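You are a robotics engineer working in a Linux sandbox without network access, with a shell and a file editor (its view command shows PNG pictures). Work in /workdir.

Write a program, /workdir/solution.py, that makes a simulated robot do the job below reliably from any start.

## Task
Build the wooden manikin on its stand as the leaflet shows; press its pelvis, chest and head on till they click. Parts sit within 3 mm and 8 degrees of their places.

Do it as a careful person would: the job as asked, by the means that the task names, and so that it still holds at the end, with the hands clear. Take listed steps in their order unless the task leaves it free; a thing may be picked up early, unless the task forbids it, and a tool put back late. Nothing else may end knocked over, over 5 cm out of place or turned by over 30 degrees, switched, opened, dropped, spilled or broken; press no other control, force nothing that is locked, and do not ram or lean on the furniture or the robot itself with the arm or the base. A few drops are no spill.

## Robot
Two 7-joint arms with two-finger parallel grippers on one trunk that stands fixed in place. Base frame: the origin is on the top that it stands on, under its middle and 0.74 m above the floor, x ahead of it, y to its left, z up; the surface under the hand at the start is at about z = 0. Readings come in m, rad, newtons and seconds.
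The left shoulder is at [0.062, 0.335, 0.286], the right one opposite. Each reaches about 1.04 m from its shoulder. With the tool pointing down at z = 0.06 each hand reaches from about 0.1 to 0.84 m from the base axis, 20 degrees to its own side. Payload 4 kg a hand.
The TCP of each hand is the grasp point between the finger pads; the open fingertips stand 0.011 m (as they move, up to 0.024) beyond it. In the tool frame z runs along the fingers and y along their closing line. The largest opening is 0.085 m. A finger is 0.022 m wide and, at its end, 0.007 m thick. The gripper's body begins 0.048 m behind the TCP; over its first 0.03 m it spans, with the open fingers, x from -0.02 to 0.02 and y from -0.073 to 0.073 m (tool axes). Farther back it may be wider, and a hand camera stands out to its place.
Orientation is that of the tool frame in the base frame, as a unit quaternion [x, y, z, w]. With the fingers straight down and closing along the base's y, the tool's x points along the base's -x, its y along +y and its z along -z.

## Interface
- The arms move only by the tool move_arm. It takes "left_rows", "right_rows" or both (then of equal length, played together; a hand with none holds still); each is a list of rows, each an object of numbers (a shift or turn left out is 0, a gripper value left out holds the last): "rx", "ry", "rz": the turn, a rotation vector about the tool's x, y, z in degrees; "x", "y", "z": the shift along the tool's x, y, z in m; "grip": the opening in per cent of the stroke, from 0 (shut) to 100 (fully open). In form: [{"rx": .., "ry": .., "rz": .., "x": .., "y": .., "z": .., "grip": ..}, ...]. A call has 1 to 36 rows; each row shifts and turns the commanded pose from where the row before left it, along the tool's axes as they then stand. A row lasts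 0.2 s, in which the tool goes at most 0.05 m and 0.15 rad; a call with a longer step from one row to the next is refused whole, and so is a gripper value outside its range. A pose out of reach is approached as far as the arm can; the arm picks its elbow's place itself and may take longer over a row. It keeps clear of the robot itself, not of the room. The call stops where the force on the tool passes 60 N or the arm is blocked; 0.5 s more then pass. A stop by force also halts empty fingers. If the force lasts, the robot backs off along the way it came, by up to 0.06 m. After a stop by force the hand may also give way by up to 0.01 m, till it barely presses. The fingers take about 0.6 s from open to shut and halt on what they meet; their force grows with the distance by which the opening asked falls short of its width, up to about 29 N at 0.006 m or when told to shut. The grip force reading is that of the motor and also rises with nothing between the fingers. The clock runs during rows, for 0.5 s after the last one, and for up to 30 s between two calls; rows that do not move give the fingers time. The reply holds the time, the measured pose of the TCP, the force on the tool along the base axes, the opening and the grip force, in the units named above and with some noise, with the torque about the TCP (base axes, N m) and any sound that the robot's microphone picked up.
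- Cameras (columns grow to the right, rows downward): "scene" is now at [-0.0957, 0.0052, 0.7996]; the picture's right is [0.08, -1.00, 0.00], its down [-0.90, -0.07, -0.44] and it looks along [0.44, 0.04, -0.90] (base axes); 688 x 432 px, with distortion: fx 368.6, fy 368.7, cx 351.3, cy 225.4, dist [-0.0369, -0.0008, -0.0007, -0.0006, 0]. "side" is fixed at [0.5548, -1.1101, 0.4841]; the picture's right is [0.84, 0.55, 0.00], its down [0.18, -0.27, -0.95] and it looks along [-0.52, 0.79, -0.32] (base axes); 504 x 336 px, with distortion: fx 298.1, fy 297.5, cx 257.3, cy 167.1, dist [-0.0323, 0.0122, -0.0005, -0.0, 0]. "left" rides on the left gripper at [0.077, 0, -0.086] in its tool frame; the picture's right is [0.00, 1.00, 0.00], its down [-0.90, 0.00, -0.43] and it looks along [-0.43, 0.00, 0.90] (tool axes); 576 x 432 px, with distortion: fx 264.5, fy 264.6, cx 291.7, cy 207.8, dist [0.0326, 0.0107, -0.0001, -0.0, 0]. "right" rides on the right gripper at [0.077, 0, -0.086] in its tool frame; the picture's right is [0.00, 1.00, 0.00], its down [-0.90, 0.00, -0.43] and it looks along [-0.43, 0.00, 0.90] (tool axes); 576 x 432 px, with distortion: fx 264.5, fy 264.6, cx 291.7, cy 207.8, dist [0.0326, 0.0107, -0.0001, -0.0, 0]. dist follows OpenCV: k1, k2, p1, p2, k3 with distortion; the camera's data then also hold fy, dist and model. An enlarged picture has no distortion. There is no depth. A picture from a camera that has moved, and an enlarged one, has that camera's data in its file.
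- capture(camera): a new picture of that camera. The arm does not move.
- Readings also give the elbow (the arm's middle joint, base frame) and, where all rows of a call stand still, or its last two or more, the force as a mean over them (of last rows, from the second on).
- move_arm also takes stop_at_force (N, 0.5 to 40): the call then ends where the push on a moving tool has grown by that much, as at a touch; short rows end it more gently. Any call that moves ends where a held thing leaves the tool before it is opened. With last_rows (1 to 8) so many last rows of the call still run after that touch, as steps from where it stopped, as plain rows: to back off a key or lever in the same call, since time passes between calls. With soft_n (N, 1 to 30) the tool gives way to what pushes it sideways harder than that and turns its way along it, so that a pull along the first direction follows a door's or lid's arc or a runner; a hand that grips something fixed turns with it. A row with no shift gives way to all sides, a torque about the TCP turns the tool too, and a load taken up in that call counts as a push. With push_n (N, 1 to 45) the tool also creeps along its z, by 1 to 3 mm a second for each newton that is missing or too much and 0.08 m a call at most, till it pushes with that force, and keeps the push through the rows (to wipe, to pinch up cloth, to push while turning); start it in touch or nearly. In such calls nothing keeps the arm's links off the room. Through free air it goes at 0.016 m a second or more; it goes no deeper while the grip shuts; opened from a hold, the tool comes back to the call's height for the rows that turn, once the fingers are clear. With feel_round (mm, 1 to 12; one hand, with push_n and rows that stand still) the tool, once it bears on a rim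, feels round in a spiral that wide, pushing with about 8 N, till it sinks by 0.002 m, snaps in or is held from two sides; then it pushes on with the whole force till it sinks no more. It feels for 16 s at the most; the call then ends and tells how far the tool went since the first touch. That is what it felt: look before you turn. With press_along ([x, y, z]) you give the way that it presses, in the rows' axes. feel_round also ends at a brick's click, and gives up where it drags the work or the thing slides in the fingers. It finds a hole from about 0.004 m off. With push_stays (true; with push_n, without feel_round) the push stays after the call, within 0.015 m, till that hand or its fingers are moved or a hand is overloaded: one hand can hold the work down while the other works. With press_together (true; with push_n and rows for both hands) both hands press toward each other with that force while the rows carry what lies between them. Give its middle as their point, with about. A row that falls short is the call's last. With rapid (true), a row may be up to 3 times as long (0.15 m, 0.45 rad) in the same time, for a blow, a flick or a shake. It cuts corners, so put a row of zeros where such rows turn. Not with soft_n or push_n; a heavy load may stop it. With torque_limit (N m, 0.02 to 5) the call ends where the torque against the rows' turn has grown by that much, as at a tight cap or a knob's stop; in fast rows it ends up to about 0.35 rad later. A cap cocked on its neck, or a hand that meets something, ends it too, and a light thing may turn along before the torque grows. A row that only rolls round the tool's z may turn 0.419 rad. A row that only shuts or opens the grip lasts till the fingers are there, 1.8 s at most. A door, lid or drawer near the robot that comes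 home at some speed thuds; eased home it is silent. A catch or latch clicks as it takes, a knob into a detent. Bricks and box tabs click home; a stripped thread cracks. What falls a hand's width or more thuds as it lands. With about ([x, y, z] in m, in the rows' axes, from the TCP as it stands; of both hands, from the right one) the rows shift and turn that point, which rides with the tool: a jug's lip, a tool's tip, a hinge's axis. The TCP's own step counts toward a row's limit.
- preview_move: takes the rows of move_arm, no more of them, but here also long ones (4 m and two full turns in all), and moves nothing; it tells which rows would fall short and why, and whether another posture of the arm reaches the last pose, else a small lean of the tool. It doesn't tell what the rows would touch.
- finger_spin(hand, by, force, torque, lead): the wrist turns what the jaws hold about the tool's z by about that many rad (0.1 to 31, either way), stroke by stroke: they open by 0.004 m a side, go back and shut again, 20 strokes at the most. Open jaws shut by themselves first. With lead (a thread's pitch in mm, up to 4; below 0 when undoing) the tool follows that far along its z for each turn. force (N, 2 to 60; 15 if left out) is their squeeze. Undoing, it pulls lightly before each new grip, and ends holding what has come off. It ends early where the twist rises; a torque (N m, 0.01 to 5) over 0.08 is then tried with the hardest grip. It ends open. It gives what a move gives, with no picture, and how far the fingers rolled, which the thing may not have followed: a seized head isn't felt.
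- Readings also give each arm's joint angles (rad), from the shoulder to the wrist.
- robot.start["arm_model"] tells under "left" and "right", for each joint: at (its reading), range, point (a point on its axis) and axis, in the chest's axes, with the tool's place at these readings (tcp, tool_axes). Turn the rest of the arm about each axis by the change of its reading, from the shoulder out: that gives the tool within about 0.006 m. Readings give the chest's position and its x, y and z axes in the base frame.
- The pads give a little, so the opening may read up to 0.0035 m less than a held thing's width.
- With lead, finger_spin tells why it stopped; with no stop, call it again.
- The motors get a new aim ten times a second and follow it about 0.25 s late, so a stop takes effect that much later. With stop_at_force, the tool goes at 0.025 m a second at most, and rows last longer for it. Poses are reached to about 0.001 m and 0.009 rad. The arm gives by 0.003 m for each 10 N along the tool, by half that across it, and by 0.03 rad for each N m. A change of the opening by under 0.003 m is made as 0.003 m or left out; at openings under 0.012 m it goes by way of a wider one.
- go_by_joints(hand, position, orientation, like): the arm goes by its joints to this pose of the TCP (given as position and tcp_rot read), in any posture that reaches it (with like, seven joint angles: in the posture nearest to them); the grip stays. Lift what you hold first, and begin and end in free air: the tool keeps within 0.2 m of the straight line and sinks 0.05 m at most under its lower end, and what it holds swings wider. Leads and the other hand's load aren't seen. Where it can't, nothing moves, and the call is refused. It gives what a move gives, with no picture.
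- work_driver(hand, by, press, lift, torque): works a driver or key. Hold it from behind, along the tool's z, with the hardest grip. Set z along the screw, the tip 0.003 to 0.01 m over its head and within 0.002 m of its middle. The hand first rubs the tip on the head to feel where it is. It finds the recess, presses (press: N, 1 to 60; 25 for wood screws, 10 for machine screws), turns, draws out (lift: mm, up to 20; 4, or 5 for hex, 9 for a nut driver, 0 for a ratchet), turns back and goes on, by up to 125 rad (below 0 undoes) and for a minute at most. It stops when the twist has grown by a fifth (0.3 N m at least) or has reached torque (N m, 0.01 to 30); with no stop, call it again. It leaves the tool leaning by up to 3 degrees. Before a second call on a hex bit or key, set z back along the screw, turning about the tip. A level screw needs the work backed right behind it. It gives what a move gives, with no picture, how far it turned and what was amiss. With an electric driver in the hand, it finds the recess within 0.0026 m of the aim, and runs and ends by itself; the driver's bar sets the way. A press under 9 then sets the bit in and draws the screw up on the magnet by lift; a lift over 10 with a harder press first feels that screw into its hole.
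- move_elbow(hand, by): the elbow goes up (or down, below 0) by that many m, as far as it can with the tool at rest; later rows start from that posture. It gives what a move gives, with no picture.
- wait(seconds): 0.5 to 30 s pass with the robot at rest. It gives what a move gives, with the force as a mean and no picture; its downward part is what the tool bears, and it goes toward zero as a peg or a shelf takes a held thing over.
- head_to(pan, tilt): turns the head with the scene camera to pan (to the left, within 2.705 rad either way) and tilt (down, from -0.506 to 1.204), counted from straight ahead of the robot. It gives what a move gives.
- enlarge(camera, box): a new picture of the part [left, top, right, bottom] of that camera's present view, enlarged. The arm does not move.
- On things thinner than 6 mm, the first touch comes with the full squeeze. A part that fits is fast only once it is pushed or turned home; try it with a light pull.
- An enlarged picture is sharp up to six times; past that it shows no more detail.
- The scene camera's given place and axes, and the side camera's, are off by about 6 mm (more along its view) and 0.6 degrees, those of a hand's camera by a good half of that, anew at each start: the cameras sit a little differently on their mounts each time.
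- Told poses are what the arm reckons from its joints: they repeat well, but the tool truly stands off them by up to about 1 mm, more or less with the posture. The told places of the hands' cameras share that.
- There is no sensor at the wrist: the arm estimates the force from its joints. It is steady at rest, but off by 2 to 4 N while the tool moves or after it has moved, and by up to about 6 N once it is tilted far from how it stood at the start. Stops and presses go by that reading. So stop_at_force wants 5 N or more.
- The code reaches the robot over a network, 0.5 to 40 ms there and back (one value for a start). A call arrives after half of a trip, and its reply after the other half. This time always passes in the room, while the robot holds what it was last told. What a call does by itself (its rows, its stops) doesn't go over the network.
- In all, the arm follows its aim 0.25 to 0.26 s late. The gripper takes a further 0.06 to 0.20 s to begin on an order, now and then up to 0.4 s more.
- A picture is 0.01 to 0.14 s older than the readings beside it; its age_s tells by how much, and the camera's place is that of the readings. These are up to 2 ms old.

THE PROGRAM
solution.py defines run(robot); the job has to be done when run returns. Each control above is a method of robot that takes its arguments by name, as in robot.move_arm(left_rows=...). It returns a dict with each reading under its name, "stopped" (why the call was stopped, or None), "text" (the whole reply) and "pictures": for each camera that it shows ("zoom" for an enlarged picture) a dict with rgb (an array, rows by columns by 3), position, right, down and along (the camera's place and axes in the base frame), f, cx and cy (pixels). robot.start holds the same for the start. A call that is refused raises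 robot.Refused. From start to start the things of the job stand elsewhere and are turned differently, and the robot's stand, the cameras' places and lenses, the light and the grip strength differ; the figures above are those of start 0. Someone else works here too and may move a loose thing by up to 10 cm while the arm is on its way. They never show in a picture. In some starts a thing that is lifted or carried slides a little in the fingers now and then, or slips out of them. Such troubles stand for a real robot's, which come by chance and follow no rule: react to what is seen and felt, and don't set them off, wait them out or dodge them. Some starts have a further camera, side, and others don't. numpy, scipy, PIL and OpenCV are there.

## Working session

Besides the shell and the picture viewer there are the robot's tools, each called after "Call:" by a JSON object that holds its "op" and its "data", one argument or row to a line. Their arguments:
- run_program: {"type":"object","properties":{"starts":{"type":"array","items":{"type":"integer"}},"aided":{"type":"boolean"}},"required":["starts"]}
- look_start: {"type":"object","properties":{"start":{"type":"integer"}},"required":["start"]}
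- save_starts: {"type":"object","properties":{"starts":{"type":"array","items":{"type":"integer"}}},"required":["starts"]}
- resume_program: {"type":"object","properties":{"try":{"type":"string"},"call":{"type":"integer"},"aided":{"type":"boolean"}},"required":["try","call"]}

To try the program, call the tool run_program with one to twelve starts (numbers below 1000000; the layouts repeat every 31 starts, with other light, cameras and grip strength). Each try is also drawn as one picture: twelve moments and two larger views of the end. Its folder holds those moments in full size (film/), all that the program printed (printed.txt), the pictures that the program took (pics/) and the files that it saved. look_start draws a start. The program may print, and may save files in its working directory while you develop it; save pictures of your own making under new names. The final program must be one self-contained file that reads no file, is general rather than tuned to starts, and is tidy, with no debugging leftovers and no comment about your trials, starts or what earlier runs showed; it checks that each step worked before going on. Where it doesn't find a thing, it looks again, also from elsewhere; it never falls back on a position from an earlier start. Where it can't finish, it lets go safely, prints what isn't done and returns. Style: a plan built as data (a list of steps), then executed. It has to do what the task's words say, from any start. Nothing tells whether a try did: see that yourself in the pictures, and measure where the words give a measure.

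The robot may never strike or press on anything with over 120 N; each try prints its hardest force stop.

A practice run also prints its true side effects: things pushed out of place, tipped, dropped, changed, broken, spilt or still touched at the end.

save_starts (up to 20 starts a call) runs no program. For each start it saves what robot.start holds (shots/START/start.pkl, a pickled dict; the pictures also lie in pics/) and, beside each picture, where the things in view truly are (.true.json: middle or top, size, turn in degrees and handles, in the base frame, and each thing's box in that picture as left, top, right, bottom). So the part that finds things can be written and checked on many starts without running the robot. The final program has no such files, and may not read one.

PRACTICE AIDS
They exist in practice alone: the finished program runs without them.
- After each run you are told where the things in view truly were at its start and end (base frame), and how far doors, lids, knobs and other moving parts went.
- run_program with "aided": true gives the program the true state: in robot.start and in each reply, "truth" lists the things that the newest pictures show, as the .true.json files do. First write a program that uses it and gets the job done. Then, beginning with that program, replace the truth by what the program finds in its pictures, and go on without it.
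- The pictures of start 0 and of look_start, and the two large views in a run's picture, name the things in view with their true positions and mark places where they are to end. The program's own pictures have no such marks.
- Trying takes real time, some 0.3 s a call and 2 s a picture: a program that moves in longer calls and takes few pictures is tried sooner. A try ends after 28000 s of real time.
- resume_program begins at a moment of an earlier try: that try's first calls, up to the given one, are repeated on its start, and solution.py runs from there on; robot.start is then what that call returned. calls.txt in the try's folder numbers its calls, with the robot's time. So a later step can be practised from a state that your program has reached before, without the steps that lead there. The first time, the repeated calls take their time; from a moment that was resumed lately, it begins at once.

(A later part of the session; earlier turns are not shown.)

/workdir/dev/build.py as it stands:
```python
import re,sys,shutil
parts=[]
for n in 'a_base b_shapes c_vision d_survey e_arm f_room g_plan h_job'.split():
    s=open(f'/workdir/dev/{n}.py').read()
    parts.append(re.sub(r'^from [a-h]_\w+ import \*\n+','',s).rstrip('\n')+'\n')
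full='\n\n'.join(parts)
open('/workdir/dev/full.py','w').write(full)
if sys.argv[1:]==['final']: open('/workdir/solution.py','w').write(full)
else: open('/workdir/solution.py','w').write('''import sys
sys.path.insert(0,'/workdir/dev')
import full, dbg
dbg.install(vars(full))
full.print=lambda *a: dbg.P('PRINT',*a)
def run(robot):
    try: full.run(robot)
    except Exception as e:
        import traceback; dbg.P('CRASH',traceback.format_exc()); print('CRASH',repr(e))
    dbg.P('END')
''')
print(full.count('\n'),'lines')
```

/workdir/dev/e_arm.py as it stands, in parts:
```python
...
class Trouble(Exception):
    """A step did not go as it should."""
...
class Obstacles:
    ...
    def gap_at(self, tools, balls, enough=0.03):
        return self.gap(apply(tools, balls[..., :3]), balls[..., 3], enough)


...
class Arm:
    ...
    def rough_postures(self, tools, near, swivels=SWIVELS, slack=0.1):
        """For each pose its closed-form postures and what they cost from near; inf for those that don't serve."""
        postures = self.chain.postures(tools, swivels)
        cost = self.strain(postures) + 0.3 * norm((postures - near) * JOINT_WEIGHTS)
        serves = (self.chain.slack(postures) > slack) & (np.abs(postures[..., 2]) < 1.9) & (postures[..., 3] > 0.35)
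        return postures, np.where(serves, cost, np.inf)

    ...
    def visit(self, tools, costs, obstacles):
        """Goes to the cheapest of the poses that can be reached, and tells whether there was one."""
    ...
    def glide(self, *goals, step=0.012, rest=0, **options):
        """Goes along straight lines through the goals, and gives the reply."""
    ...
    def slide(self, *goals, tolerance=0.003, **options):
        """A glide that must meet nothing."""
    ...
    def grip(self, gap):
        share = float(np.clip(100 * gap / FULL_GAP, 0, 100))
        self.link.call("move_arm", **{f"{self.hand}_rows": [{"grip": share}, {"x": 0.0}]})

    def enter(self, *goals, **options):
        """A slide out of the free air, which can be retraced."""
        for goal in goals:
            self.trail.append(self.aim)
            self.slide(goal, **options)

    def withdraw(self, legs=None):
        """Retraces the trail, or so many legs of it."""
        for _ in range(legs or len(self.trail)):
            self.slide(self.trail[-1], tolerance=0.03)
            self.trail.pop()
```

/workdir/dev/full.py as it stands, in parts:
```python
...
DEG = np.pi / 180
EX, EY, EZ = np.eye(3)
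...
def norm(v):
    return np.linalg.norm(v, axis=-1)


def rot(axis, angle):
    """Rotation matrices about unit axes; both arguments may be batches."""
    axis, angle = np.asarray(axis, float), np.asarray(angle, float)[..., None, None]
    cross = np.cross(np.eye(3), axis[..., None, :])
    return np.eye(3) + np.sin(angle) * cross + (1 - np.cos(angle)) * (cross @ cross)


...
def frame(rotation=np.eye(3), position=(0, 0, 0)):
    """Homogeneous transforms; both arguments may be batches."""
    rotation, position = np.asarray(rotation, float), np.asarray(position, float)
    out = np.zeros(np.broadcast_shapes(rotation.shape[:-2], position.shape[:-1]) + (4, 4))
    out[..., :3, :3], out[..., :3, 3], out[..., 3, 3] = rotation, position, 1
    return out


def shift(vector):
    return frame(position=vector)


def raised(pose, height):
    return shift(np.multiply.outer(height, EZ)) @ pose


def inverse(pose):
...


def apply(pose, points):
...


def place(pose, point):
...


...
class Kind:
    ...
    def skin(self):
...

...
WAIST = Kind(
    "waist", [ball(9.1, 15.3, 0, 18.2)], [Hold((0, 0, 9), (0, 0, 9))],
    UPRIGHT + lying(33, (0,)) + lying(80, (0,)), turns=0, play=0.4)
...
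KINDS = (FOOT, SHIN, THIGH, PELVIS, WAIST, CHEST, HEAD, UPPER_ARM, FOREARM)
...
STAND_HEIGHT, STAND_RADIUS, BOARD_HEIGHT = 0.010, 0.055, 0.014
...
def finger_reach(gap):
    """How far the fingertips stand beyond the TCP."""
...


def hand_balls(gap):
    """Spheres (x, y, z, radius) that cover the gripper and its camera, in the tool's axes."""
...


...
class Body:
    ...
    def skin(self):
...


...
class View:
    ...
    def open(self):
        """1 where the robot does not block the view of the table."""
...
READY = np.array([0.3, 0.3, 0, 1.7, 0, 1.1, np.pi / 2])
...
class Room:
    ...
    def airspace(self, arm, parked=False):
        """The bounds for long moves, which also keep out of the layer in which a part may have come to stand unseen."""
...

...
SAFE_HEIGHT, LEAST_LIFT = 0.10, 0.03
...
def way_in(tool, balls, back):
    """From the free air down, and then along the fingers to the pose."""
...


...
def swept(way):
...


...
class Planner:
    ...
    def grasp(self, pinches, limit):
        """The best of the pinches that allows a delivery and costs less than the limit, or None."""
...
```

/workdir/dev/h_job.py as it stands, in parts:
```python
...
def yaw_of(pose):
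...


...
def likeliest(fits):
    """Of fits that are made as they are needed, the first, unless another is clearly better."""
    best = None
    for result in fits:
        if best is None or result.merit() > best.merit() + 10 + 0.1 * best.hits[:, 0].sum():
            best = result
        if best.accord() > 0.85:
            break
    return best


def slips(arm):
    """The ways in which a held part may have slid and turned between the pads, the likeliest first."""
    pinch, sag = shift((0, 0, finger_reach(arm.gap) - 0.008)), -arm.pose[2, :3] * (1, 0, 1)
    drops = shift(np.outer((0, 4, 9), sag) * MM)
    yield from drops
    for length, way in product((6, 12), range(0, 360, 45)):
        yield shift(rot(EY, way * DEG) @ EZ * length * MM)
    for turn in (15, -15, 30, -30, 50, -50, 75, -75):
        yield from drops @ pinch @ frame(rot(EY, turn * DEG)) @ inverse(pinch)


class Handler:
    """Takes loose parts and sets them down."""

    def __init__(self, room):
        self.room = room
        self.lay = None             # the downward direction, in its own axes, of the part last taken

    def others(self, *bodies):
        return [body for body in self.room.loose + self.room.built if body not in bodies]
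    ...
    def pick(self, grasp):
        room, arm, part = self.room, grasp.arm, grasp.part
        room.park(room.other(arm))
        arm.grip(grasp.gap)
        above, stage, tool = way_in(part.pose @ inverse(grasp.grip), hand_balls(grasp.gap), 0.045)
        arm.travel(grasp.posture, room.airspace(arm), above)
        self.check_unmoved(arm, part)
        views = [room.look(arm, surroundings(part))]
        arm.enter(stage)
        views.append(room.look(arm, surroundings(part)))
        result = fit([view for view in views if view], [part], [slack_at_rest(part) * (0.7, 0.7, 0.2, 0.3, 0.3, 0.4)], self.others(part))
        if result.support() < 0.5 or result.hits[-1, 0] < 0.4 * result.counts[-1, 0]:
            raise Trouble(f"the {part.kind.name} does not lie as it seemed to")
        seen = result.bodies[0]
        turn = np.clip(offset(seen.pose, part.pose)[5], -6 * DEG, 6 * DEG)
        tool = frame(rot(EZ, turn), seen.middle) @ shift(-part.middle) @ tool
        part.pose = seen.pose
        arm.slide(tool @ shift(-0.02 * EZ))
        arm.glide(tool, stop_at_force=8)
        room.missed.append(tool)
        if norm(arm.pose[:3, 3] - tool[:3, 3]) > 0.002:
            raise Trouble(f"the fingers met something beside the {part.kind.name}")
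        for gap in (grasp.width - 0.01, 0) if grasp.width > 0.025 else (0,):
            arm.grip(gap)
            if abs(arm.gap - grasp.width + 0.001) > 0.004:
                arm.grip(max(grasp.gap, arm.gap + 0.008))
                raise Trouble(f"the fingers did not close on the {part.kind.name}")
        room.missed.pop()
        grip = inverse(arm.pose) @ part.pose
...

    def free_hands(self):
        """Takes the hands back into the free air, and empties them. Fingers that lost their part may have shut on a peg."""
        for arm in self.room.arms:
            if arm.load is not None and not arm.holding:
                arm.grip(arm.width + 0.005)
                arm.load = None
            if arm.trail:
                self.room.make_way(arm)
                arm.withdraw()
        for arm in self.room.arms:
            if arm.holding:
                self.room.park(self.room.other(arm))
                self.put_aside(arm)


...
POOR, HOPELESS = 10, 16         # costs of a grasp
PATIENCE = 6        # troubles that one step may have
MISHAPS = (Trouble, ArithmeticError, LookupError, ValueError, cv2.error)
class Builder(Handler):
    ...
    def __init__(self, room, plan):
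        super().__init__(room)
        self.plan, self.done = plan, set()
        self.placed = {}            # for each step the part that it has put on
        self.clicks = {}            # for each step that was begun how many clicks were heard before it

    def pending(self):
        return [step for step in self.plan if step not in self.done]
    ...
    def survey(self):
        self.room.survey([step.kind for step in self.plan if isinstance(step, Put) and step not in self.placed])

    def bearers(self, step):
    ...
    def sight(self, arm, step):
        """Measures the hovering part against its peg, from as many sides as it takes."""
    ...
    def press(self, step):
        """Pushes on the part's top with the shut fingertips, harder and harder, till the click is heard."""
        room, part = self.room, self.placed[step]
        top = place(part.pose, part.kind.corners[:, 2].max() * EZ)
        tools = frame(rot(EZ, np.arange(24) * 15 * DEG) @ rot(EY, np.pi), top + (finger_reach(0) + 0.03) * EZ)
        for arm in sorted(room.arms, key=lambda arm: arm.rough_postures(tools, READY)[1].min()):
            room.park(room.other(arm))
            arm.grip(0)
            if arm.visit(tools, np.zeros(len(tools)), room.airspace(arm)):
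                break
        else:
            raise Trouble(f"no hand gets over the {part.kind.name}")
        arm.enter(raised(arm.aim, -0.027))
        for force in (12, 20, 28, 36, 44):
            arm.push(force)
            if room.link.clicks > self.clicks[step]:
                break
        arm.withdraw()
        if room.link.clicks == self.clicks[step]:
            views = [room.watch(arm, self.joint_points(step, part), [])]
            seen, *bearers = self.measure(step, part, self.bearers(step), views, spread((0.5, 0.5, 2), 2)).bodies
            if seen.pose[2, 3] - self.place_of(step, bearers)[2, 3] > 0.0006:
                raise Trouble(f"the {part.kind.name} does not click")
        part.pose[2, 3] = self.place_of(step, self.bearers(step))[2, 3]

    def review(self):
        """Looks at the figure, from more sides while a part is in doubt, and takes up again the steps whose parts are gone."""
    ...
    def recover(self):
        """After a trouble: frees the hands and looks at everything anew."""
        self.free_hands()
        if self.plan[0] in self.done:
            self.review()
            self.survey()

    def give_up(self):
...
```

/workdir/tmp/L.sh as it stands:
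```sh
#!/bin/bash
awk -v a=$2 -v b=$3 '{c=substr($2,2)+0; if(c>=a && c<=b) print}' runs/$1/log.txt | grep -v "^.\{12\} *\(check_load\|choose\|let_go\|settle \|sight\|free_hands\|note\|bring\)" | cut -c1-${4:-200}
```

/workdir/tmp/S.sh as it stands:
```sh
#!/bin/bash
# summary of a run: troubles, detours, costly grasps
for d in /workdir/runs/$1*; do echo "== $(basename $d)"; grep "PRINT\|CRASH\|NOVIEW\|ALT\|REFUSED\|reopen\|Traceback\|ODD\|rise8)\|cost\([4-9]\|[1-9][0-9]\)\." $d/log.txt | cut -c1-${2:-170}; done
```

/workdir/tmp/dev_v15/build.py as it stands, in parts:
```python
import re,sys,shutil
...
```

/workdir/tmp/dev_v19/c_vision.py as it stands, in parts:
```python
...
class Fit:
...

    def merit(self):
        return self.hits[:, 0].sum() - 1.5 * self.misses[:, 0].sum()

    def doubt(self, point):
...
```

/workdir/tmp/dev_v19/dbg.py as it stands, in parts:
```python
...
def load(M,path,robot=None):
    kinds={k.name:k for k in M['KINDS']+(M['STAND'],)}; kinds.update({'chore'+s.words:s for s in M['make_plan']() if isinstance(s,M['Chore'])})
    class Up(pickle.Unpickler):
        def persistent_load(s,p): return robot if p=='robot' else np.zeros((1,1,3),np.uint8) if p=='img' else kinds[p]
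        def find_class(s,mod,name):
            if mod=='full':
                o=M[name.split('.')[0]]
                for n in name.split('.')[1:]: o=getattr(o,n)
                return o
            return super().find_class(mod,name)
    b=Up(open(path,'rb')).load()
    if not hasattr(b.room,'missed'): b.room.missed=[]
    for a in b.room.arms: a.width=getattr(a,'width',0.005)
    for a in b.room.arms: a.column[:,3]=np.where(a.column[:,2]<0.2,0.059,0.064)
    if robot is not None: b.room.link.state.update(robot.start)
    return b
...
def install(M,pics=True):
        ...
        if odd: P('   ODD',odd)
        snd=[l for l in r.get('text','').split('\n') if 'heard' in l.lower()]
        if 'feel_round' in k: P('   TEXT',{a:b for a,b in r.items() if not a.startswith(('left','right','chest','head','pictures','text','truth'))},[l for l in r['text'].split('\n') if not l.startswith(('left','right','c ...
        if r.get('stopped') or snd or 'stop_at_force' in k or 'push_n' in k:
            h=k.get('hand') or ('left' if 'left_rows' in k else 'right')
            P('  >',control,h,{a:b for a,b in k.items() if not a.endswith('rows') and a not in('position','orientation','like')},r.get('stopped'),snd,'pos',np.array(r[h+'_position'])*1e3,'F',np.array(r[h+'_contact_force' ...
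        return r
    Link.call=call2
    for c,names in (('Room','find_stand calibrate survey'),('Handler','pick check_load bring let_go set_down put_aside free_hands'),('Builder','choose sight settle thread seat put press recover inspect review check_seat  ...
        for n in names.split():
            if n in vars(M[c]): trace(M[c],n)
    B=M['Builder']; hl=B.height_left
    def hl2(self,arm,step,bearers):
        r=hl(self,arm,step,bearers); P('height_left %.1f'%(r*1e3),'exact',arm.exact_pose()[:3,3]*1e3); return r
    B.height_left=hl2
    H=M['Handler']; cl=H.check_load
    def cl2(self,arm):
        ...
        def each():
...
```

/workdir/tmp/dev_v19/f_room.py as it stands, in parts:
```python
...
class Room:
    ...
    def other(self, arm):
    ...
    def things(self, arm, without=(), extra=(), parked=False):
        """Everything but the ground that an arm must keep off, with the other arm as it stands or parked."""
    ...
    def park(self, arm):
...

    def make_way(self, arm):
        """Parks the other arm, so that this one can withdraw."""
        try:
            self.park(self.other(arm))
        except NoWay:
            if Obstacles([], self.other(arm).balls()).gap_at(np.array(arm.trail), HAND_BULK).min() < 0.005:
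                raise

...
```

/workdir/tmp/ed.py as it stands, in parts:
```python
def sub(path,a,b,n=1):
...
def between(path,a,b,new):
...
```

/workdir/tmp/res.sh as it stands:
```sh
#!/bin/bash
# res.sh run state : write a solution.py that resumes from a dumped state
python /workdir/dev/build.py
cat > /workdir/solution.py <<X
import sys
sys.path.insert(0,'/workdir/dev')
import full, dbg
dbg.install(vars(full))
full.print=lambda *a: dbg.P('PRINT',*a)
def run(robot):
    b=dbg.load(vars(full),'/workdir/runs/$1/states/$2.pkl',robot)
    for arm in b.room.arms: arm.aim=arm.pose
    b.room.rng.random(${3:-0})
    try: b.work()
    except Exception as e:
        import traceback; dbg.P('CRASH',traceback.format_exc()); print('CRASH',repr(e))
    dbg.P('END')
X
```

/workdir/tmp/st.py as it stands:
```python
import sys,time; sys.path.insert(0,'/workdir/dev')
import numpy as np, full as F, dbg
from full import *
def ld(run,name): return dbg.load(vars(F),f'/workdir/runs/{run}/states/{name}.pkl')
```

```bash
cd /workdir/tmp && python - <<'E'
from ed import *
H='../dev/h_job.py'
sub(H,'''    """Of fits that are made as they are needed, the first, unless another is clearly better."""
    best = None
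    for result in fits:
        if best is None or result.merit() > best.merit() + 10 + 0.1 * best.hits[:, 0].sum():
            best = result
''','''    """Of fits that are made as they are needed, the first, unless another is clearly better."""
    best = None
    for result in fits:
        if best is None or result.beats(best):
            best = result
''')
sub('../dev/c_vision.py','''    def merit(self):
        return self.hits[:, 0].sum() - 1.5 * self.misses[:, 0].sum()
''','''    def beats(self, other):
        """Whether the first body fits clearly better here, and not just because less of it is in sight."""
        hits, misses = (mine[:, 0].sum() - theirs[:, 0].sum() for mine, theirs in ((self.hits, other.hits), (self.misses, other.misses)))
        margin = 0.1 * other.hits[:, 0].sum()
        return hits > -margin and hits - 1.5 * misses > 10 + margin
''')
sub(H,'''        room.park(room.other(arm))
        arm.grip(grasp.gap)
        above, stage, tool = way_in(part.pose @ inverse(grasp.grip), hand_balls(grasp.gap), 0.045)
''','''        above, stage, tool = way_in(part.pose @ inverse(grasp.grip), hand_balls(grasp.gap), 0.045)
        room.missed.append(tool)
        room.park(room.other(arm))
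        room.set_fingers(arm, grasp.gap)
''')
sub(H,'''        arm.glide(tool, stop_at_force=8)
        room.missed.append(tool)
''','''        arm.glide(tool, stop_at_force=8)
''')
sub(H,'''            arm.grip(0)
            if arm.visit''','''            room.set_fingers(arm, 0)
            if arm.visit''')
sub('../dev/f_room.py','''    def make_way(self, arm):
''','''    def set_fingers(self, arm, gap):
        """Brings the empty fingers to an opening; where something stands between or beside them, the hand first draws back."""
        before, tools = arm.gap, arm.aim @ shift(-np.outer(np.arange(0, 0.07, 0.015), EZ))
        sweep = np.concatenate([hand_balls(each) for each in np.linspace(before, gap, 8)])
        back = self.things(arm).gap_at(tools, sweep, 0.008).argmax()
        if back:
            arm.slide(tools[back], tolerance=0.02)
        arm.grip(gap)
        if arm.gap > gap + 0.004:
            arm.grip(before)
            raise Trouble(f"something is between the {arm.hand} hand's fingers")

    def make_way(self, arm):
''')
E
grep -n "merit" ../dev/[a-h]_*.py; python ../dev/build.py; python f1.py 2>&1| sed -n 3p; python - <<'E'
from st import *
b=ld('030_start50','s556'); room=b.room; arm=room.arms[0]
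tools = arm.aim @ shift(-np.outer(np.arange(0, 0.07, 0.015), EZ))
sweep = np.concatenate([hand_balls(each) for each in np.linspace(arm.gap, 0, 8)])
print(1e3*room.things(arm).gap_at(tools,sweep,0.008))
E
grep -h "w[0-9.]* gap" ../runs/030*/log.txt | head -3
```

```text
../dev/d_survey.py:139:        merit = result.support() + 0.03 * (guess.pose[2, 2] > 0.999)
../dev/d_survey.py:140:        if merit > best[0] and result.hits.sum() > 60:
../dev/d_survey.py:141:            best = merit, result.bodies[0]
2371 lines
0.24927592277526855 [8.35 0.61 1.89] [-0.39  0.1   1.62] sag [-0.89  0.01  0.47]
[-3.2  8.   8.   8.   8. ]
  200 c79    pick G(right foot@[408.1  180.49  16.71] w5.5 gap10.5 cost3.5 z[ 0.06  0.43 -0.9 ] rise14)
  278 c117   pick G(left foot@[406.54  85.21  16.35] w5.9 gap10.9 cost3.6 z[ 0.06 -0.05 -1.  ] rise8)
  304 c142   pick G(left foot@[156.04 578.33  16.39] w8.3 gap13.3 cost5.8 z[ 0.06 -0.42 -0.91] rise8)
```

```bash
cd /workdir/tmp && python - <<'E'
from ed import *
H='../dev/h_job.py'
sub(H,'''    def free_hands(self):
''','''    def poise(self, tips):
        """Brings either hand, shut and pointing down, with its fingertips to one of the poses, and gives its arm."""
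        room, tools = self.room, tips @ shift(-finger_reach(0) * EZ)
        for arm in sorted(room.arms, key=lambda arm: arm.rough_postures(tools, READY)[1].min()):
            room.park(room.other(arm))
            room.set_fingers(arm, 0)
            if arm.visit(tools, np.zeros(len(tools)), room.airspace(arm)):
                return arm
        raise Trouble("no hand gets over the spot")

    def uncover(self, part, board):
        """Pushes back a board that has come to lie on a part, with the shut fingers against its edge."""
        room, (pose, half) = self.room, board
        depths = depths_under(board, part).max(0)
        middle, axis = place(inverse(pose), part.middle), depths.argmin()
        out, along = (np.sign(middle[i]) * pose[:3, i] for i in (axis, 1 - axis))
        beside = (part.middle + (half[axis] + 0.02 - abs(middle[axis])) * out) * (1, 1, 0) + 0.004 * EZ
        tips = frame(DOWNWARD[:, None], beside - np.outer(part.kind.radius + np.arange(0.02, 0.08, 0.02), along)).reshape(-1, 4, 4)
        push, things = shift(-(0.02 + depths[axis] + 0.01) * out), room.things(room.arms[0], extra=[part], parked=True)
        balls = hand_balls(0) - (0, 0, finger_reach(0), 0)
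        free = [things.gap_at(swept([raised(tip, SAFE_HEIGHT), tip, push @ tip]), balls).min() > 0.004 for tip in tips]
        if not any(free):
            raise Trouble(f"a board lies on the {part.kind.name}, and there is no room to push it")
        arm = self.poise(raised(tips[free], SAFE_HEIGHT))
        arm.enter(raised(arm.aim, -SAFE_HEIGHT), stop_at_force=8)
        arm.enter(push @ arm.aim, step=0.003)
        arm.withdraw()

    def free_hands(self):
''')
between(H,'''        tools = frame(rot(EZ, np.arange(24) * 15 * DEG) @ rot(EY, np.pi), top''','''        arm.enter(raised(arm.aim, -0.027))''','''        arm = self.poise(frame(DOWNWARD, top + 0.03 * EZ))
''')
sub(H,'''def slips(arm):''','''def depths_under(board, part):
    """For each point of a part, how far it lies inside the board's edges, along the board's x and y."""
    pose, half = board
    return half[:2] - np.abs(apply(inverse(pose), part.skin)[:, :2])


def slips(arm):''')
sub(H,'''class Handler:''','''DOWNWARD = rot(EZ, np.arange(24) * 15 * DEG) @ rot(EY, np.pi)


class Handler:''')
sub(H,'''        self.room.survey([step.kind for step in self.plan if isinstance(step, Put) and step not in self.placed])
''','''        """Finds the parts that are not on yet. One that has vanished may have had a board set down on it."""
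        room, wanted = self.room, [step.kind for step in self.plan if isinstance(step, Put) and step not in self.placed]
        earlier = [part for part in room.loose + self.lost if part.skin[:, 2].min() < BOARD_HEIGHT / 2]
        room.survey(wanted)
        missing = Counter(wanted) - Counter(part.kind for part in room.loose)
        self.lost = [part for part in earlier if missing[part.kind] and all(norm(part.middle - each.middle) > 0.015 for each in room.loose)]
        for part, board in product(self.lost, room.boards):
            if depths_under(board, part).min(1).max() > -0.003:
                self.uncover(part, board)
                return room.survey(wanted)
''')
sub(H,'''        self.clicks = {}            # for each step that was begun how many clicks were heard before it
''','''        self.clicks = {}            # for each step that was begun how many clicks were heard before it
        self.lost = []              # the parts that were on the table and have not been found again
''')
sub('../dev/dbg.py',"    if not hasattr(b.room,'missed')","    b.lost=getattr(b,'lost',[])\n    if not hasattr(b.room,'missed')")
sub('../dev/dbg.py',"put_aside free_hands'","put_aside free_hands uncover'")
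E
python ../dev/build.py; python - <<'E'
from st import *
import pickle
np.set_printoptions(precision=3,suppress=True)
b=ld('030_start54','s452'); w=[p for p in b.room.loose if p.kind is WAIST][0]
for n in range(1,7):
    d=pickle.load(open(f'/workdir/runs/030_start54/sv{n}.pkl','rb'))
    print(n,[(p[:2,3],round(np.degrees(yaw_of(p)),1),h,round(1e3*depths_under((p,h),w).min(1).max(),1)) for p,h in d['boards']])
E
sed -n 449,454p ../runs/030_start54/calls.txt; grep -c REFUSED ../runs/030_start54/log.txt; ./res.sh 030_start54 s452
```

```text
2411 lines
1 [(array([0.293, 0.365]), np.float64(90.0), array([0.101, 0.09 , 0.014]), np.float64(-389.9)), (array([0.269, 0.726]), np.float64(90.0), array([0.102, 0.092, 0.014]), np.float64(-27.9))]
2 [(array([0.294, 0.364]), np.float64(90.0), array([0.1  , 0.091, 0.014]), np.float64(-391.9)), (array([0.259, 0.768]), np.float64(86.6), array([0.109, 0.096, 0.014]), np.float64(17.8))]
3 [(array([0.293, 0.364]), np.float64(90.0), array([0.1  , 0.09 , 0.014]), np.float64(-391.9)), (array([0.261, 0.769]), np.float64(88.4), array([0.109, 0.095, 0.014]), np.float64(20.5))]
4 [(array([0.293, 0.364]), np.float64(90.0), array([0.1  , 0.09 , 0.014]), np.float64(-391.9)), (array([0.258, 0.768]), np.float64(86.8), array([0.109, 0.096, 0.014]), np.float64(17.3))]
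5 [(array([0.293, 0.364]), np.float64(90.0), array([0.1  , 0.09 , 0.014]), np.float64(-391.9)), (array([0.26, 0.77]), np.float64(87.8), array([0.111, 0.096, 0.014]), np.float64(22.0))]
6 [(array([0.293, 0.363]), np.float64(90.0), array([0.101, 0.09 , 0.014]), np.float64(-391.9)), (array([0.258, 0.768]), np.float64(86.1), array([0.11 , 0.097, 0.014]), np.float64(17.9))]
449 684.5 s go_by_joints
450 685.8 s move_arm
451 688.1 s go_by_joints
452 688.2 s enlarge
453 689.3 s go_by_joints
454 698.9 s go_by_joints
0
2411 lines
```

Call:
{"op": "resume_program", "data": {
  "try": "030_start54",
  "call": 452
}}

```text
start 54: the program ran to its end; ended at 1844 s after 739 calls; force stops 0; side effects: none; picture: runs/031_start54/film.png
truly, at the start (base frame, m): manikin foot middle [0.429, 0.452, 0.016], turned -178.0 degrees; manikin shin middle [0.427, 0.397, 0.036], turned 137.0 degrees; manikin thigh middle [0.271, 0.803, 0.051], turned 10.0 degrees; manikin foot middle [0.25, 0.4, 0.03], turned -51.0 degrees; manikin shin middle [0.346, 0.576, 0.036], turned -35.0 degrees; manikin thigh middle [0.444, 0.66, 0.036], turned 19.0 degrees; manikin waist middle [0.325, 0.871, 0.009], turned 116.0 degrees; manikin upper arm middle [0.404, 0.583, 0.008], turned -76.0 degrees; manikin forearm middle [0.294, 0.36, 0.052], turned -90.0 degrees; manikin upper arm middle [0.166, 0.231, 0.008], turned 120.0 degrees; manikin forearm middle [0.294, 0.29, 0.052], turned -90.0 degrees; manikin pelvis middle [0.246, 0.676, 0.027], turned -123.0 degrees; manikin chest middle [0.381, 0.295, 0.031], turned 158.0 degrees; manikin head middle [0.128, 0.782, 0.014], turned 105.0 degrees; window mount middle [0.37, -0.13, 0.053], turned -90.0 degrees; ball and cone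 sketch middle [0.41, -0.13, 0.053], turned -90.0 degrees
truly, at the end (base frame, m): manikin foot middle [0.24, 0.558, 0.026], turned -91.0 degrees; manikin shin middle [0.25, 0.524, 0.067], turned 113.0 degrees; manikin thigh middle [0.25, 0.558, 0.128], turned -41.0 degrees; manikin foot middle [0.24, 0.524, 0.026], turned -89.0 degrees; manikin shin middle [0.25, 0.558, 0.067], turned 52.0 degrees; manikin thigh middle [0.25, 0.524, 0.128], turned 170.0 degrees; manikin waist middle [0.25, 0.541, 0.198], turned -99.0 degrees; manikin upper arm middle [0.25, 0.476, 0.245], turned -90.0 degrees; manikin forearm middle [0.25, 0.637, 0.281], turned 90.0 degrees; manikin upper arm middle [0.25, 0.606, 0.245], turned 90.0 degrees; manikin forearm middle [0.25, 0.446, 0.281], turned -89.0 degrees; manikin pelvis middle [0.25, 0.541, 0.188], turned -90.0 degrees; manikin chest middle [0.25, 0.541, 0.243], turned -90.0 degrees; manikin head middle [0.25, 0.541, 0.289], turned -36.0 degrees; peg board middle [0.257, 0.74, 0.021], turned -95.0 degrees; manikin stand middle [0.25, 0.541, 0.086], turned -90.0 degrees
```

```bash
cd /workdir && tmp/L.sh 031_start54 0 150 200 | grep -v "fit.*\(locate\|measure\)" | head -40; tmp/S.sh 031
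```

```text
  269 c0    put put on the pelvis
  270 c0     pick G(left pelvis@[245.53 676.12  26.43] w57.8 gap62.8 cost2.7 z[ 0.6  -0.45 -0.66] rise23)
  272 c4      !! Trouble the pelvis is no longer where it was
  272 c4    PRINT Trouble at 'put on the pelvis': the pelvis is no longer where it was.
  272 c4    recover
  272 c4     review
  277 c8     survey 
  403 c73    found 7 of 8 views 32 ['waist']
  403 c73    uncover waist@[324.79 871.43   7.31] 
  412 c77       > move_arm left {'stop_at_force': 8} None [] pos [290.6 897.9  28.6] F [-0.1  1.1  0.4]
  415 c80    survey 
  452 c113   found 8 of 8 views 16 []
  452 c113  put put on the pelvis
  453 c113   pick G(left pelvis@[218.4  677.4   26.67] w57.8 gap62.8 cost2.8 z[ 0.8  -0.27 -0.54] rise23)
  462 c120    fit7 pick pelvis d[ 0.4 -0.1  0. ] r[-0.3 -0.2 -0.1] 247-31/279,250-22/275 a0.90 
  463 c122      > move_arm left {'stop_at_force': 8} None [] pos [231.4 673.3  39.8] F [0.4 1.9 1. ]
  467 c129     fit8 fit_load pelvis d[ 0.2 -0.4  0.1] r[-0.1  0.3 -0.2] 228-1/231 a0.97 
  467 c129   seat left put on the pelvis 
  473 c133      fit9 fit_load pelvis d[ 0.1 -0.1 -0.1] r[-0.7 -0.2 -0.7] 100-49/233 a0.66 
  475 c134    thread left put on the pelvis 
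== 031_start54
  272 c4    PRINT Trouble at 'put on the pelvis': the pelvis is no longer where it was.
  578 c218      NOVIEW right
  616 c253   pick G(left chest@[379.88 295.31  29.73] w51.9 gap56.9 cost4.5 z[-0.2  -0.35 -0.91] rise19)
  756 c379      NOVIEW right
  849 c475   pick G(left upper arm@[164.16 231.37   6.34] w16.1 gap30.1 cost4.8 z[-0.26  0.33 -0.91] rise8)
 1044 c739  PRINT The manikin is built.
```

```bash
cd /workdir && grep "PRINT.*\(no longer where\|does not lie as\)" runs/0[12][0-9]*/log.txt runs/030*/log.txt | sed 's/log.txt://' | cut -c6-150; ls runs | wc -l
```

```text
015_start2/  672 c925  PRINT Trouble at 'put on the right upper arm': the upper arm does not lie as it seemed to.
015_start7/  285 c422  PRINT Trouble at 'put on the pelvis': the waist is no longer where it was.
020_start1/  164 c125  PRINT Trouble at 'put on the left foot': the foot does not lie as it seemed to.
027_start23/  443 c465  PRINT Trouble at 'put on the pelvis': the pelvis is no longer where it was.
027_start29/  378 c414  PRINT Trouble at 'put on the pelvis': the head is no longer where it was.
029_start33/  646 c491  PRINT Trouble at 'put on the pelvis': the waist is no longer where it was.
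029_start34/  237 c149  PRINT Trouble at 'put on the right foot': the foot does not lie as it seemed to.
030_start43/  218 c88   PRINT Trouble at 'put on the left foot': the foot does not lie as it seemed to.
030_start54/  529 c452  PRINT Trouble at 'put on the pelvis': the pelvis is no longer where it was.
99
```

```bash
cd /workdir && for r in "030_start43 75 125" "029_start34 138 200" "020_start1 115 170" "015_start7 415 470" "027_start29 408 460" "029_start33 485 535" "027_start23 460 520"; do echo "== $r"; tmp/L.sh $r 170 | grep "pick\|PRINT" | head -6; done
```

```text
== 030_start43 75 125
  200 c79    pick G(right foot@[408.1  180.49  16.71] w5.5 gap10.5 cost3.5 z[ 0.06  0.43 -0.9 ] rise14)
  218 c88     fit1 pick foot d[-0.5 -1.  -0.1] r[ 0.1  0.1 -0.4] 138-1/141,0-142/142 a0.49 
  218 c88   PRINT Trouble at 'put on the left foot': the foot does not lie as it seemed to.
  278 c117   pick G(left foot@[406.54  85.21  16.35] w5.9 gap10.9 cost3.6 z[ 0.06 -0.05 -1.  ] rise8)
  288 c124    fit2 pick foot d[-0.9 -0.3  0.3] r[ 0.1 -0.   0.5] 125-0/126,120-1/121 a0.97 
== 029_start34 138 200
  233 c142   pick G(left foot@[428.5  646.33  15.7 ] w7.3 gap12.3 cost2.9 z[-0.19 -0.45 -0.87] rise14)
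  237 c149    fit10 pick foot d[0.1 0.2 0.2] r[-0.   0.2  0.8] 141-3/145,0-126/147 a0.52 
  237 c149  PRINT Trouble at 'put on the right foot': the foot does not lie as it seemed to.
  282 c177   pick G(left foot@[440.4  726.7   15.55] w7.9 gap12.9 cost3.3 z[ 0.   -0.01 -1.  ] rise8)
  290 c183    fit12 pick foot d[-0.3  0.2  0.4] r[ 0.1  0.4 -0.2] 123-3/126,125-1/126 a0.96 
== 020_start1 115 170
  156 c118   pick G(left foot@[159.37 118.88  16.08] w5.9 gap10.9 cost2.5 z[ 0.19  0.44 -0.88] rise14)
  164 c125    fit2 pick foot d[-1.5 -0.4 -0.1] r[0.2 0.1 0.4] 140-0/141,15-60/146 a0.71 
  164 c125  PRINT Trouble at 'put on the left foot': the foot does not lie as it seemed to.
  199 c157   pick G(left foot@[ 167.87 -261.48   15.55] w5.9 gap10.9 cost2.3 z[-0.31  0.23 -0.92] rise14)
  205 c164    fit3 pick foot d[0.2 0.1 0.3] r[-0.1  0.3  0.1] 136-1/137,141-1/144 a0.97 
== 015_start7 415 470
  283 c418   pick G(right pelvis@[320.22 221.38  27.81] w57.8 gap62.8 cost1.1 z[ 0.58  0.48 -0.65] rise23)
  285 c422  PRINT Trouble at 'put on the pelvis': the waist is no longer where it was.
  324 c460   pick G(right pelvis@[319.7  221.53  27.1 ] w57.8 gap71.8 cost1.1 z[ 0.62  0.51 -0.6 ] rise23)
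  331 c469    fit59 pick pelvis d[0.1 0.6 0.2] r[-0.  -1.3  0. ] 272/283,249/280 
== 027_start29 408 460
  375 c411   pick G(left pelvis@[377.59 344.89  16.29] w6.0 gap11.0 cost5.5 z[ 0.1  -0.56 -0.82] rise8)
  378 c414  PRINT Trouble at 'put on the pelvis': the head is no longer where it was.
  425 c445   pick G(left pelvis@[377.41 344.81  16.11] w6.0 gap11.0 cost5.1 z[ 0.02 -0.57 -0.82] rise8)
  433 c451    fit54 pick pelvis d[-0.8 -0.6  1. ] r[ 1.3 -0.6  0.6] 206-7/242,86-6/107 a0.94 
== 029_start33 485 535
  642 c486   pick G(right pelvis@[198.28 257.16  25.47] w57.8 gap66.8 cost2.9 z[ 0.48  0.56 -0.67] rise23)
  646 c491  PRINT Trouble at 'put on the pelvis': the waist is no longer where it was.
  711 c530   pick G(right pelvis@[198.27 257.31  25.77] w57.8 gap62.8 cost3.1 z[ 0.47  0.54 -0.69] rise23)
== 027_start23 460 520
  440 c461   pick G(left pelvis@[245.54 676.72  25.92] w57.8 gap62.8 cost2.4 z[ 0.66 -0.48 -0.58] rise23)
  443 c465  PRINT Trouble at 'put on the pelvis': the pelvis is no longer where it was.
  491 c492   pick G(left pelvis@[255.5  615.57  20.84] w6.0 gap11.0 cost4.9 z[ 0.92  0.24 -0.31] rise23)
  499 c499    fit63 pick pelvis d[ 0.3 -0.1  0.5] r[-0.5  0.5  0.1] 109-19/141,205-11/243 a0.90 
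```

```bash
cd /workdir/tmp && python - <<'E'
from st import *
import pickle,glob,os
np.set_printoptions(precision=3,suppress=True)
for d in sorted(glob.glob('/workdir/runs/0*')):
    fs=sorted(glob.glob(d+'/sv*.pkl'))
    if len(fs)<2: continue
    try: S=[pickle.load(open(f,'rb')) for f in fs]
    except Exception as e: continue
    for k,(a,b) in enumerate(zip(S,S[1:])):
        mv=[]
        for p,h in b['boards']:
            dd=min([norm((p-q)[:2,3]) for q,_ in a['boards']],default=0)
            if dd>0.012: mv.append('board %.0f'%(dd*1e3))
        for i,p in b['loose']:
            dd=min([norm(place(p,KINDS[i].middle)-place(q,KINDS[j].middle)) for j,q in a['loose'] if j==i],default=-1)
            if dd>0.008: mv.append('%s %.0f'%(KINDS[i].name,dd*1e3))
        if mv: print(os.path.basename(d),k,'built',len(b['built']),mv)
    del S
E
```

```text
015_start2 0 built 3 ['shin 292']
015_start2 1 built 10 ['upper arm 263']
015_start2 2 built 11 ['upper arm 260']
015_start3 0 built 6 ['pelvis 42']
015_start3 1 built 9 ['head 323']
015_start3 2 built 13 ['forearm 80']
015_start3 3 built 13 ['forearm 217']
015_start4 0 built 10 ['upper arm 250']
015_start4 1 built 6 ['upper arm 281']
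015_start6 9 built 4 ['thigh 166']
015_start6 10 built 11 ['upper arm 57']
015_start7 10 built 9 ['head 127']
015_start7 11 built 9 ['head 105']
016_start11 0 built 11 ['forearm 509', 'forearm 152']
016_start11 1 built 11 ['forearm 254']
016_start11 2 built 11 ['forearm 67']
016_start11 3 built 11 ['forearm 94', 'forearm 424']
016_start11 4 built 11 ['forearm 9']
016_start11 5 built 11 ['forearm 200']
016_start12 0 built 6 ['board 291', 'pelvis 66']
016_start6 0 built 6 ['pelvis 769']
016_start6 1 built 8 ['chest 52']
016_start8 0 built 2 ['shin 99']
016_start8 1 built 2 ['shin 265']
016_start8 2 built 12 ['forearm 10']
020_start1 1 built 0 ['foot 68']
020_start11 0 built 11 ['upper arm 26']
020_start11 1 built 11 ['forearm 278']
020_start13 1 built 11 ['upper arm 22']
020_start13 2 built 11 ['upper arm 185', 'forearm 188']
020_start14 0 built 8 ['chest 215']
022_start11 3 built 11 ['upper arm 19']
026_start17 0 built 6 ['pelvis 393', 'upper arm 234']
026_start17 1 built 11 ['upper arm 13']
026_start19 0 built 0 ['foot 53']
027_start19 0 built 6 ['pelvis 394']
027_start19 1 built 8 ['chest 297']
027_start19 2 built 8 ['chest 17']
027_start19 3 built 8 ['chest 17']
027_start19 4 built 8 ['chest 103']
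027_start22 0 built 1 ['foot 76', 'forearm 467']
027_start22 1 built 0 ['chest 56']
027_start23 0 built 6 ['pelvis 62']
027_start24 0 built 0 ['foot 241']
027_start25 0 built 3 ['shin 129']
027_start26 0 built 4 ['thigh 93']
027_start26 1 built 7 ['waist 183']
027_start26 2 built 11 ['upper arm 299']
027_start26 3 built 11 ['upper arm 475']
027_start26 4 built 13 ['forearm 56']
027_start29 0 built 6 ['head 9']
027_start30 0 built 0 ['foot 67']
027_start30 1 built 8 ['chest 49']
027_start30 2 built 8 ['chest 75']
027_start30 3 built 10 ['upper arm 178']
028_start22 0 built 10 ['upper arm 211']
029_start33 1 built 8 ['chest 261']
029_start34 0 built 1 ['foot 81']
030_start43 0 built 0 ['foot 95']
030_start49 0 built 6 ['pelvis 13']
030_start49 1 built 8 ['chest 246']
030_start49 2 built 13 ['forearm 28']
030_start51 0 built 3 ['shin 156']
030_start51 1 built 3 ['shin 76']
030_start51 7 built 11 ['upper arm 192']
030_start52 0 built 6 ['pelvis 307']
030_start53 0 built 11 ['upper arm 288']
030_start54 0 built 6 ['board 43', 'pelvis 30']
031_start54 0 built 6 ['board 31', 'pelvis 19']
```

```bash
cd /workdir/tmp && python - <<'E'
from ed import *
H='../dev/h_job.py'
sub(H,'''        """After a trouble: frees the hands and looks at everything anew."""
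        self.free_hands()
        if self.plan[0] in self.done:
            self.review()
            self.survey()
''','''        """After a trouble: frees the hands and looks at everything anew; also for the stand, if the first part has failed there."""
        self.free_hands()
        if self.plan[0] in self.done:
            self.review()
            if self.clicks and not self.placed:
                self.clicks, self.done = {}, set()
            else:
                self.survey()
''')
sub(H,'PATIENCE = 6        #','PATIENCE = 10       #')
E
./res.sh 030_start50 s556
```

```text
2414 lines
```

Call:
{"op": "resume_program", "data": {
  "try": "030_start50",
  "call": 556
}}

```text
start 50: the program ran to its end; ended at 1734 s after 652 calls; force stops 0; side effects: none; picture: runs/032_start50/film.png
truly, at the start (base frame, m): manikin foot middle [0.261, 0.744, 0.024], turned 171.0 degrees; manikin shin middle [0.162, 0.521, 0.036], turned -12.0 degrees; manikin thigh middle [0.391, 0.533, 0.036], turned -80.0 degrees; manikin foot middle [0.433, 0.175, 0.016], turned 88.0 degrees; manikin shin middle [0.219, 0.113, 0.036], turned -46.0 degrees; manikin thigh middle [0.142, 0.207, 0.012], turned 77.0 degrees; manikin waist middle [0.344, 0.763, 0.009], turned -119.0 degrees; manikin upper arm middle [0.359, 0.439, 0.008], turned -143.0 degrees; manikin forearm middle [0.272, 0.213, 0.052], turned -98.0 degrees; manikin upper arm middle [0.277, 0.3, 0.022], turned 62.0 degrees; manikin forearm middle [0.262, 0.144, 0.052], turned -98.0 degrees; manikin pelvis middle [0.317, 0.577, 0.027], turned -28.0 degrees; manikin chest middle [0.158, 0.114, 0.021], turned -90.0 degrees; manikin head middle [0.084, 0.615, 0.014], turned 145.0 degrees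; peg board middle [0.283, 0.63, 0.021], turned -90.0 degrees; top rail middle [0.288, -0.075, 0.007], turned 0.0 degrees
truly, at the end (base frame, m): manikin foot middle [0.241, 0.457, 0.026], turned -90.0 degrees; manikin shin middle [0.25, 0.457, 0.067], turned 51.0 degrees; manikin thigh middle [0.25, 0.423, 0.128], turned -86.0 degrees; manikin foot middle [0.24, 0.423, 0.026], turned -91.0 degrees; manikin shin middle [0.25, 0.423, 0.067], turned -45.0 degrees; manikin thigh middle [0.25, 0.457, 0.128], turned 146.0 degrees; manikin waist middle [0.25, 0.44, 0.198], turned 109.0 degrees; manikin upper arm middle [0.25, 0.375, 0.245], turned -90.0 degrees; manikin forearm middle [0.25, 0.535, 0.281], turned -90.0 degrees; manikin upper arm middle [0.25, 0.505, 0.245], turned 90.0 degrees; manikin forearm middle [0.25, 0.345, 0.281], turned -90.0 degrees; manikin pelvis middle [0.25, 0.44, 0.188], turned -90.0 degrees; manikin chest middle [0.25, 0.44, 0.243], turned 90.0 degrees; manikin head middle [0.25, 0.44, 0.289], turned 32.0 degrees; peg board middle [0.283, 0.63, 0.021], turned -90.0 degrees; frame side middle [0.297, -0.475, 0.051], turned 0.0 degrees
```

```bash
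cd /workdir && python dev/build.py && cp -r dev tmp/dev_v20
```

```text
2414 lines
```

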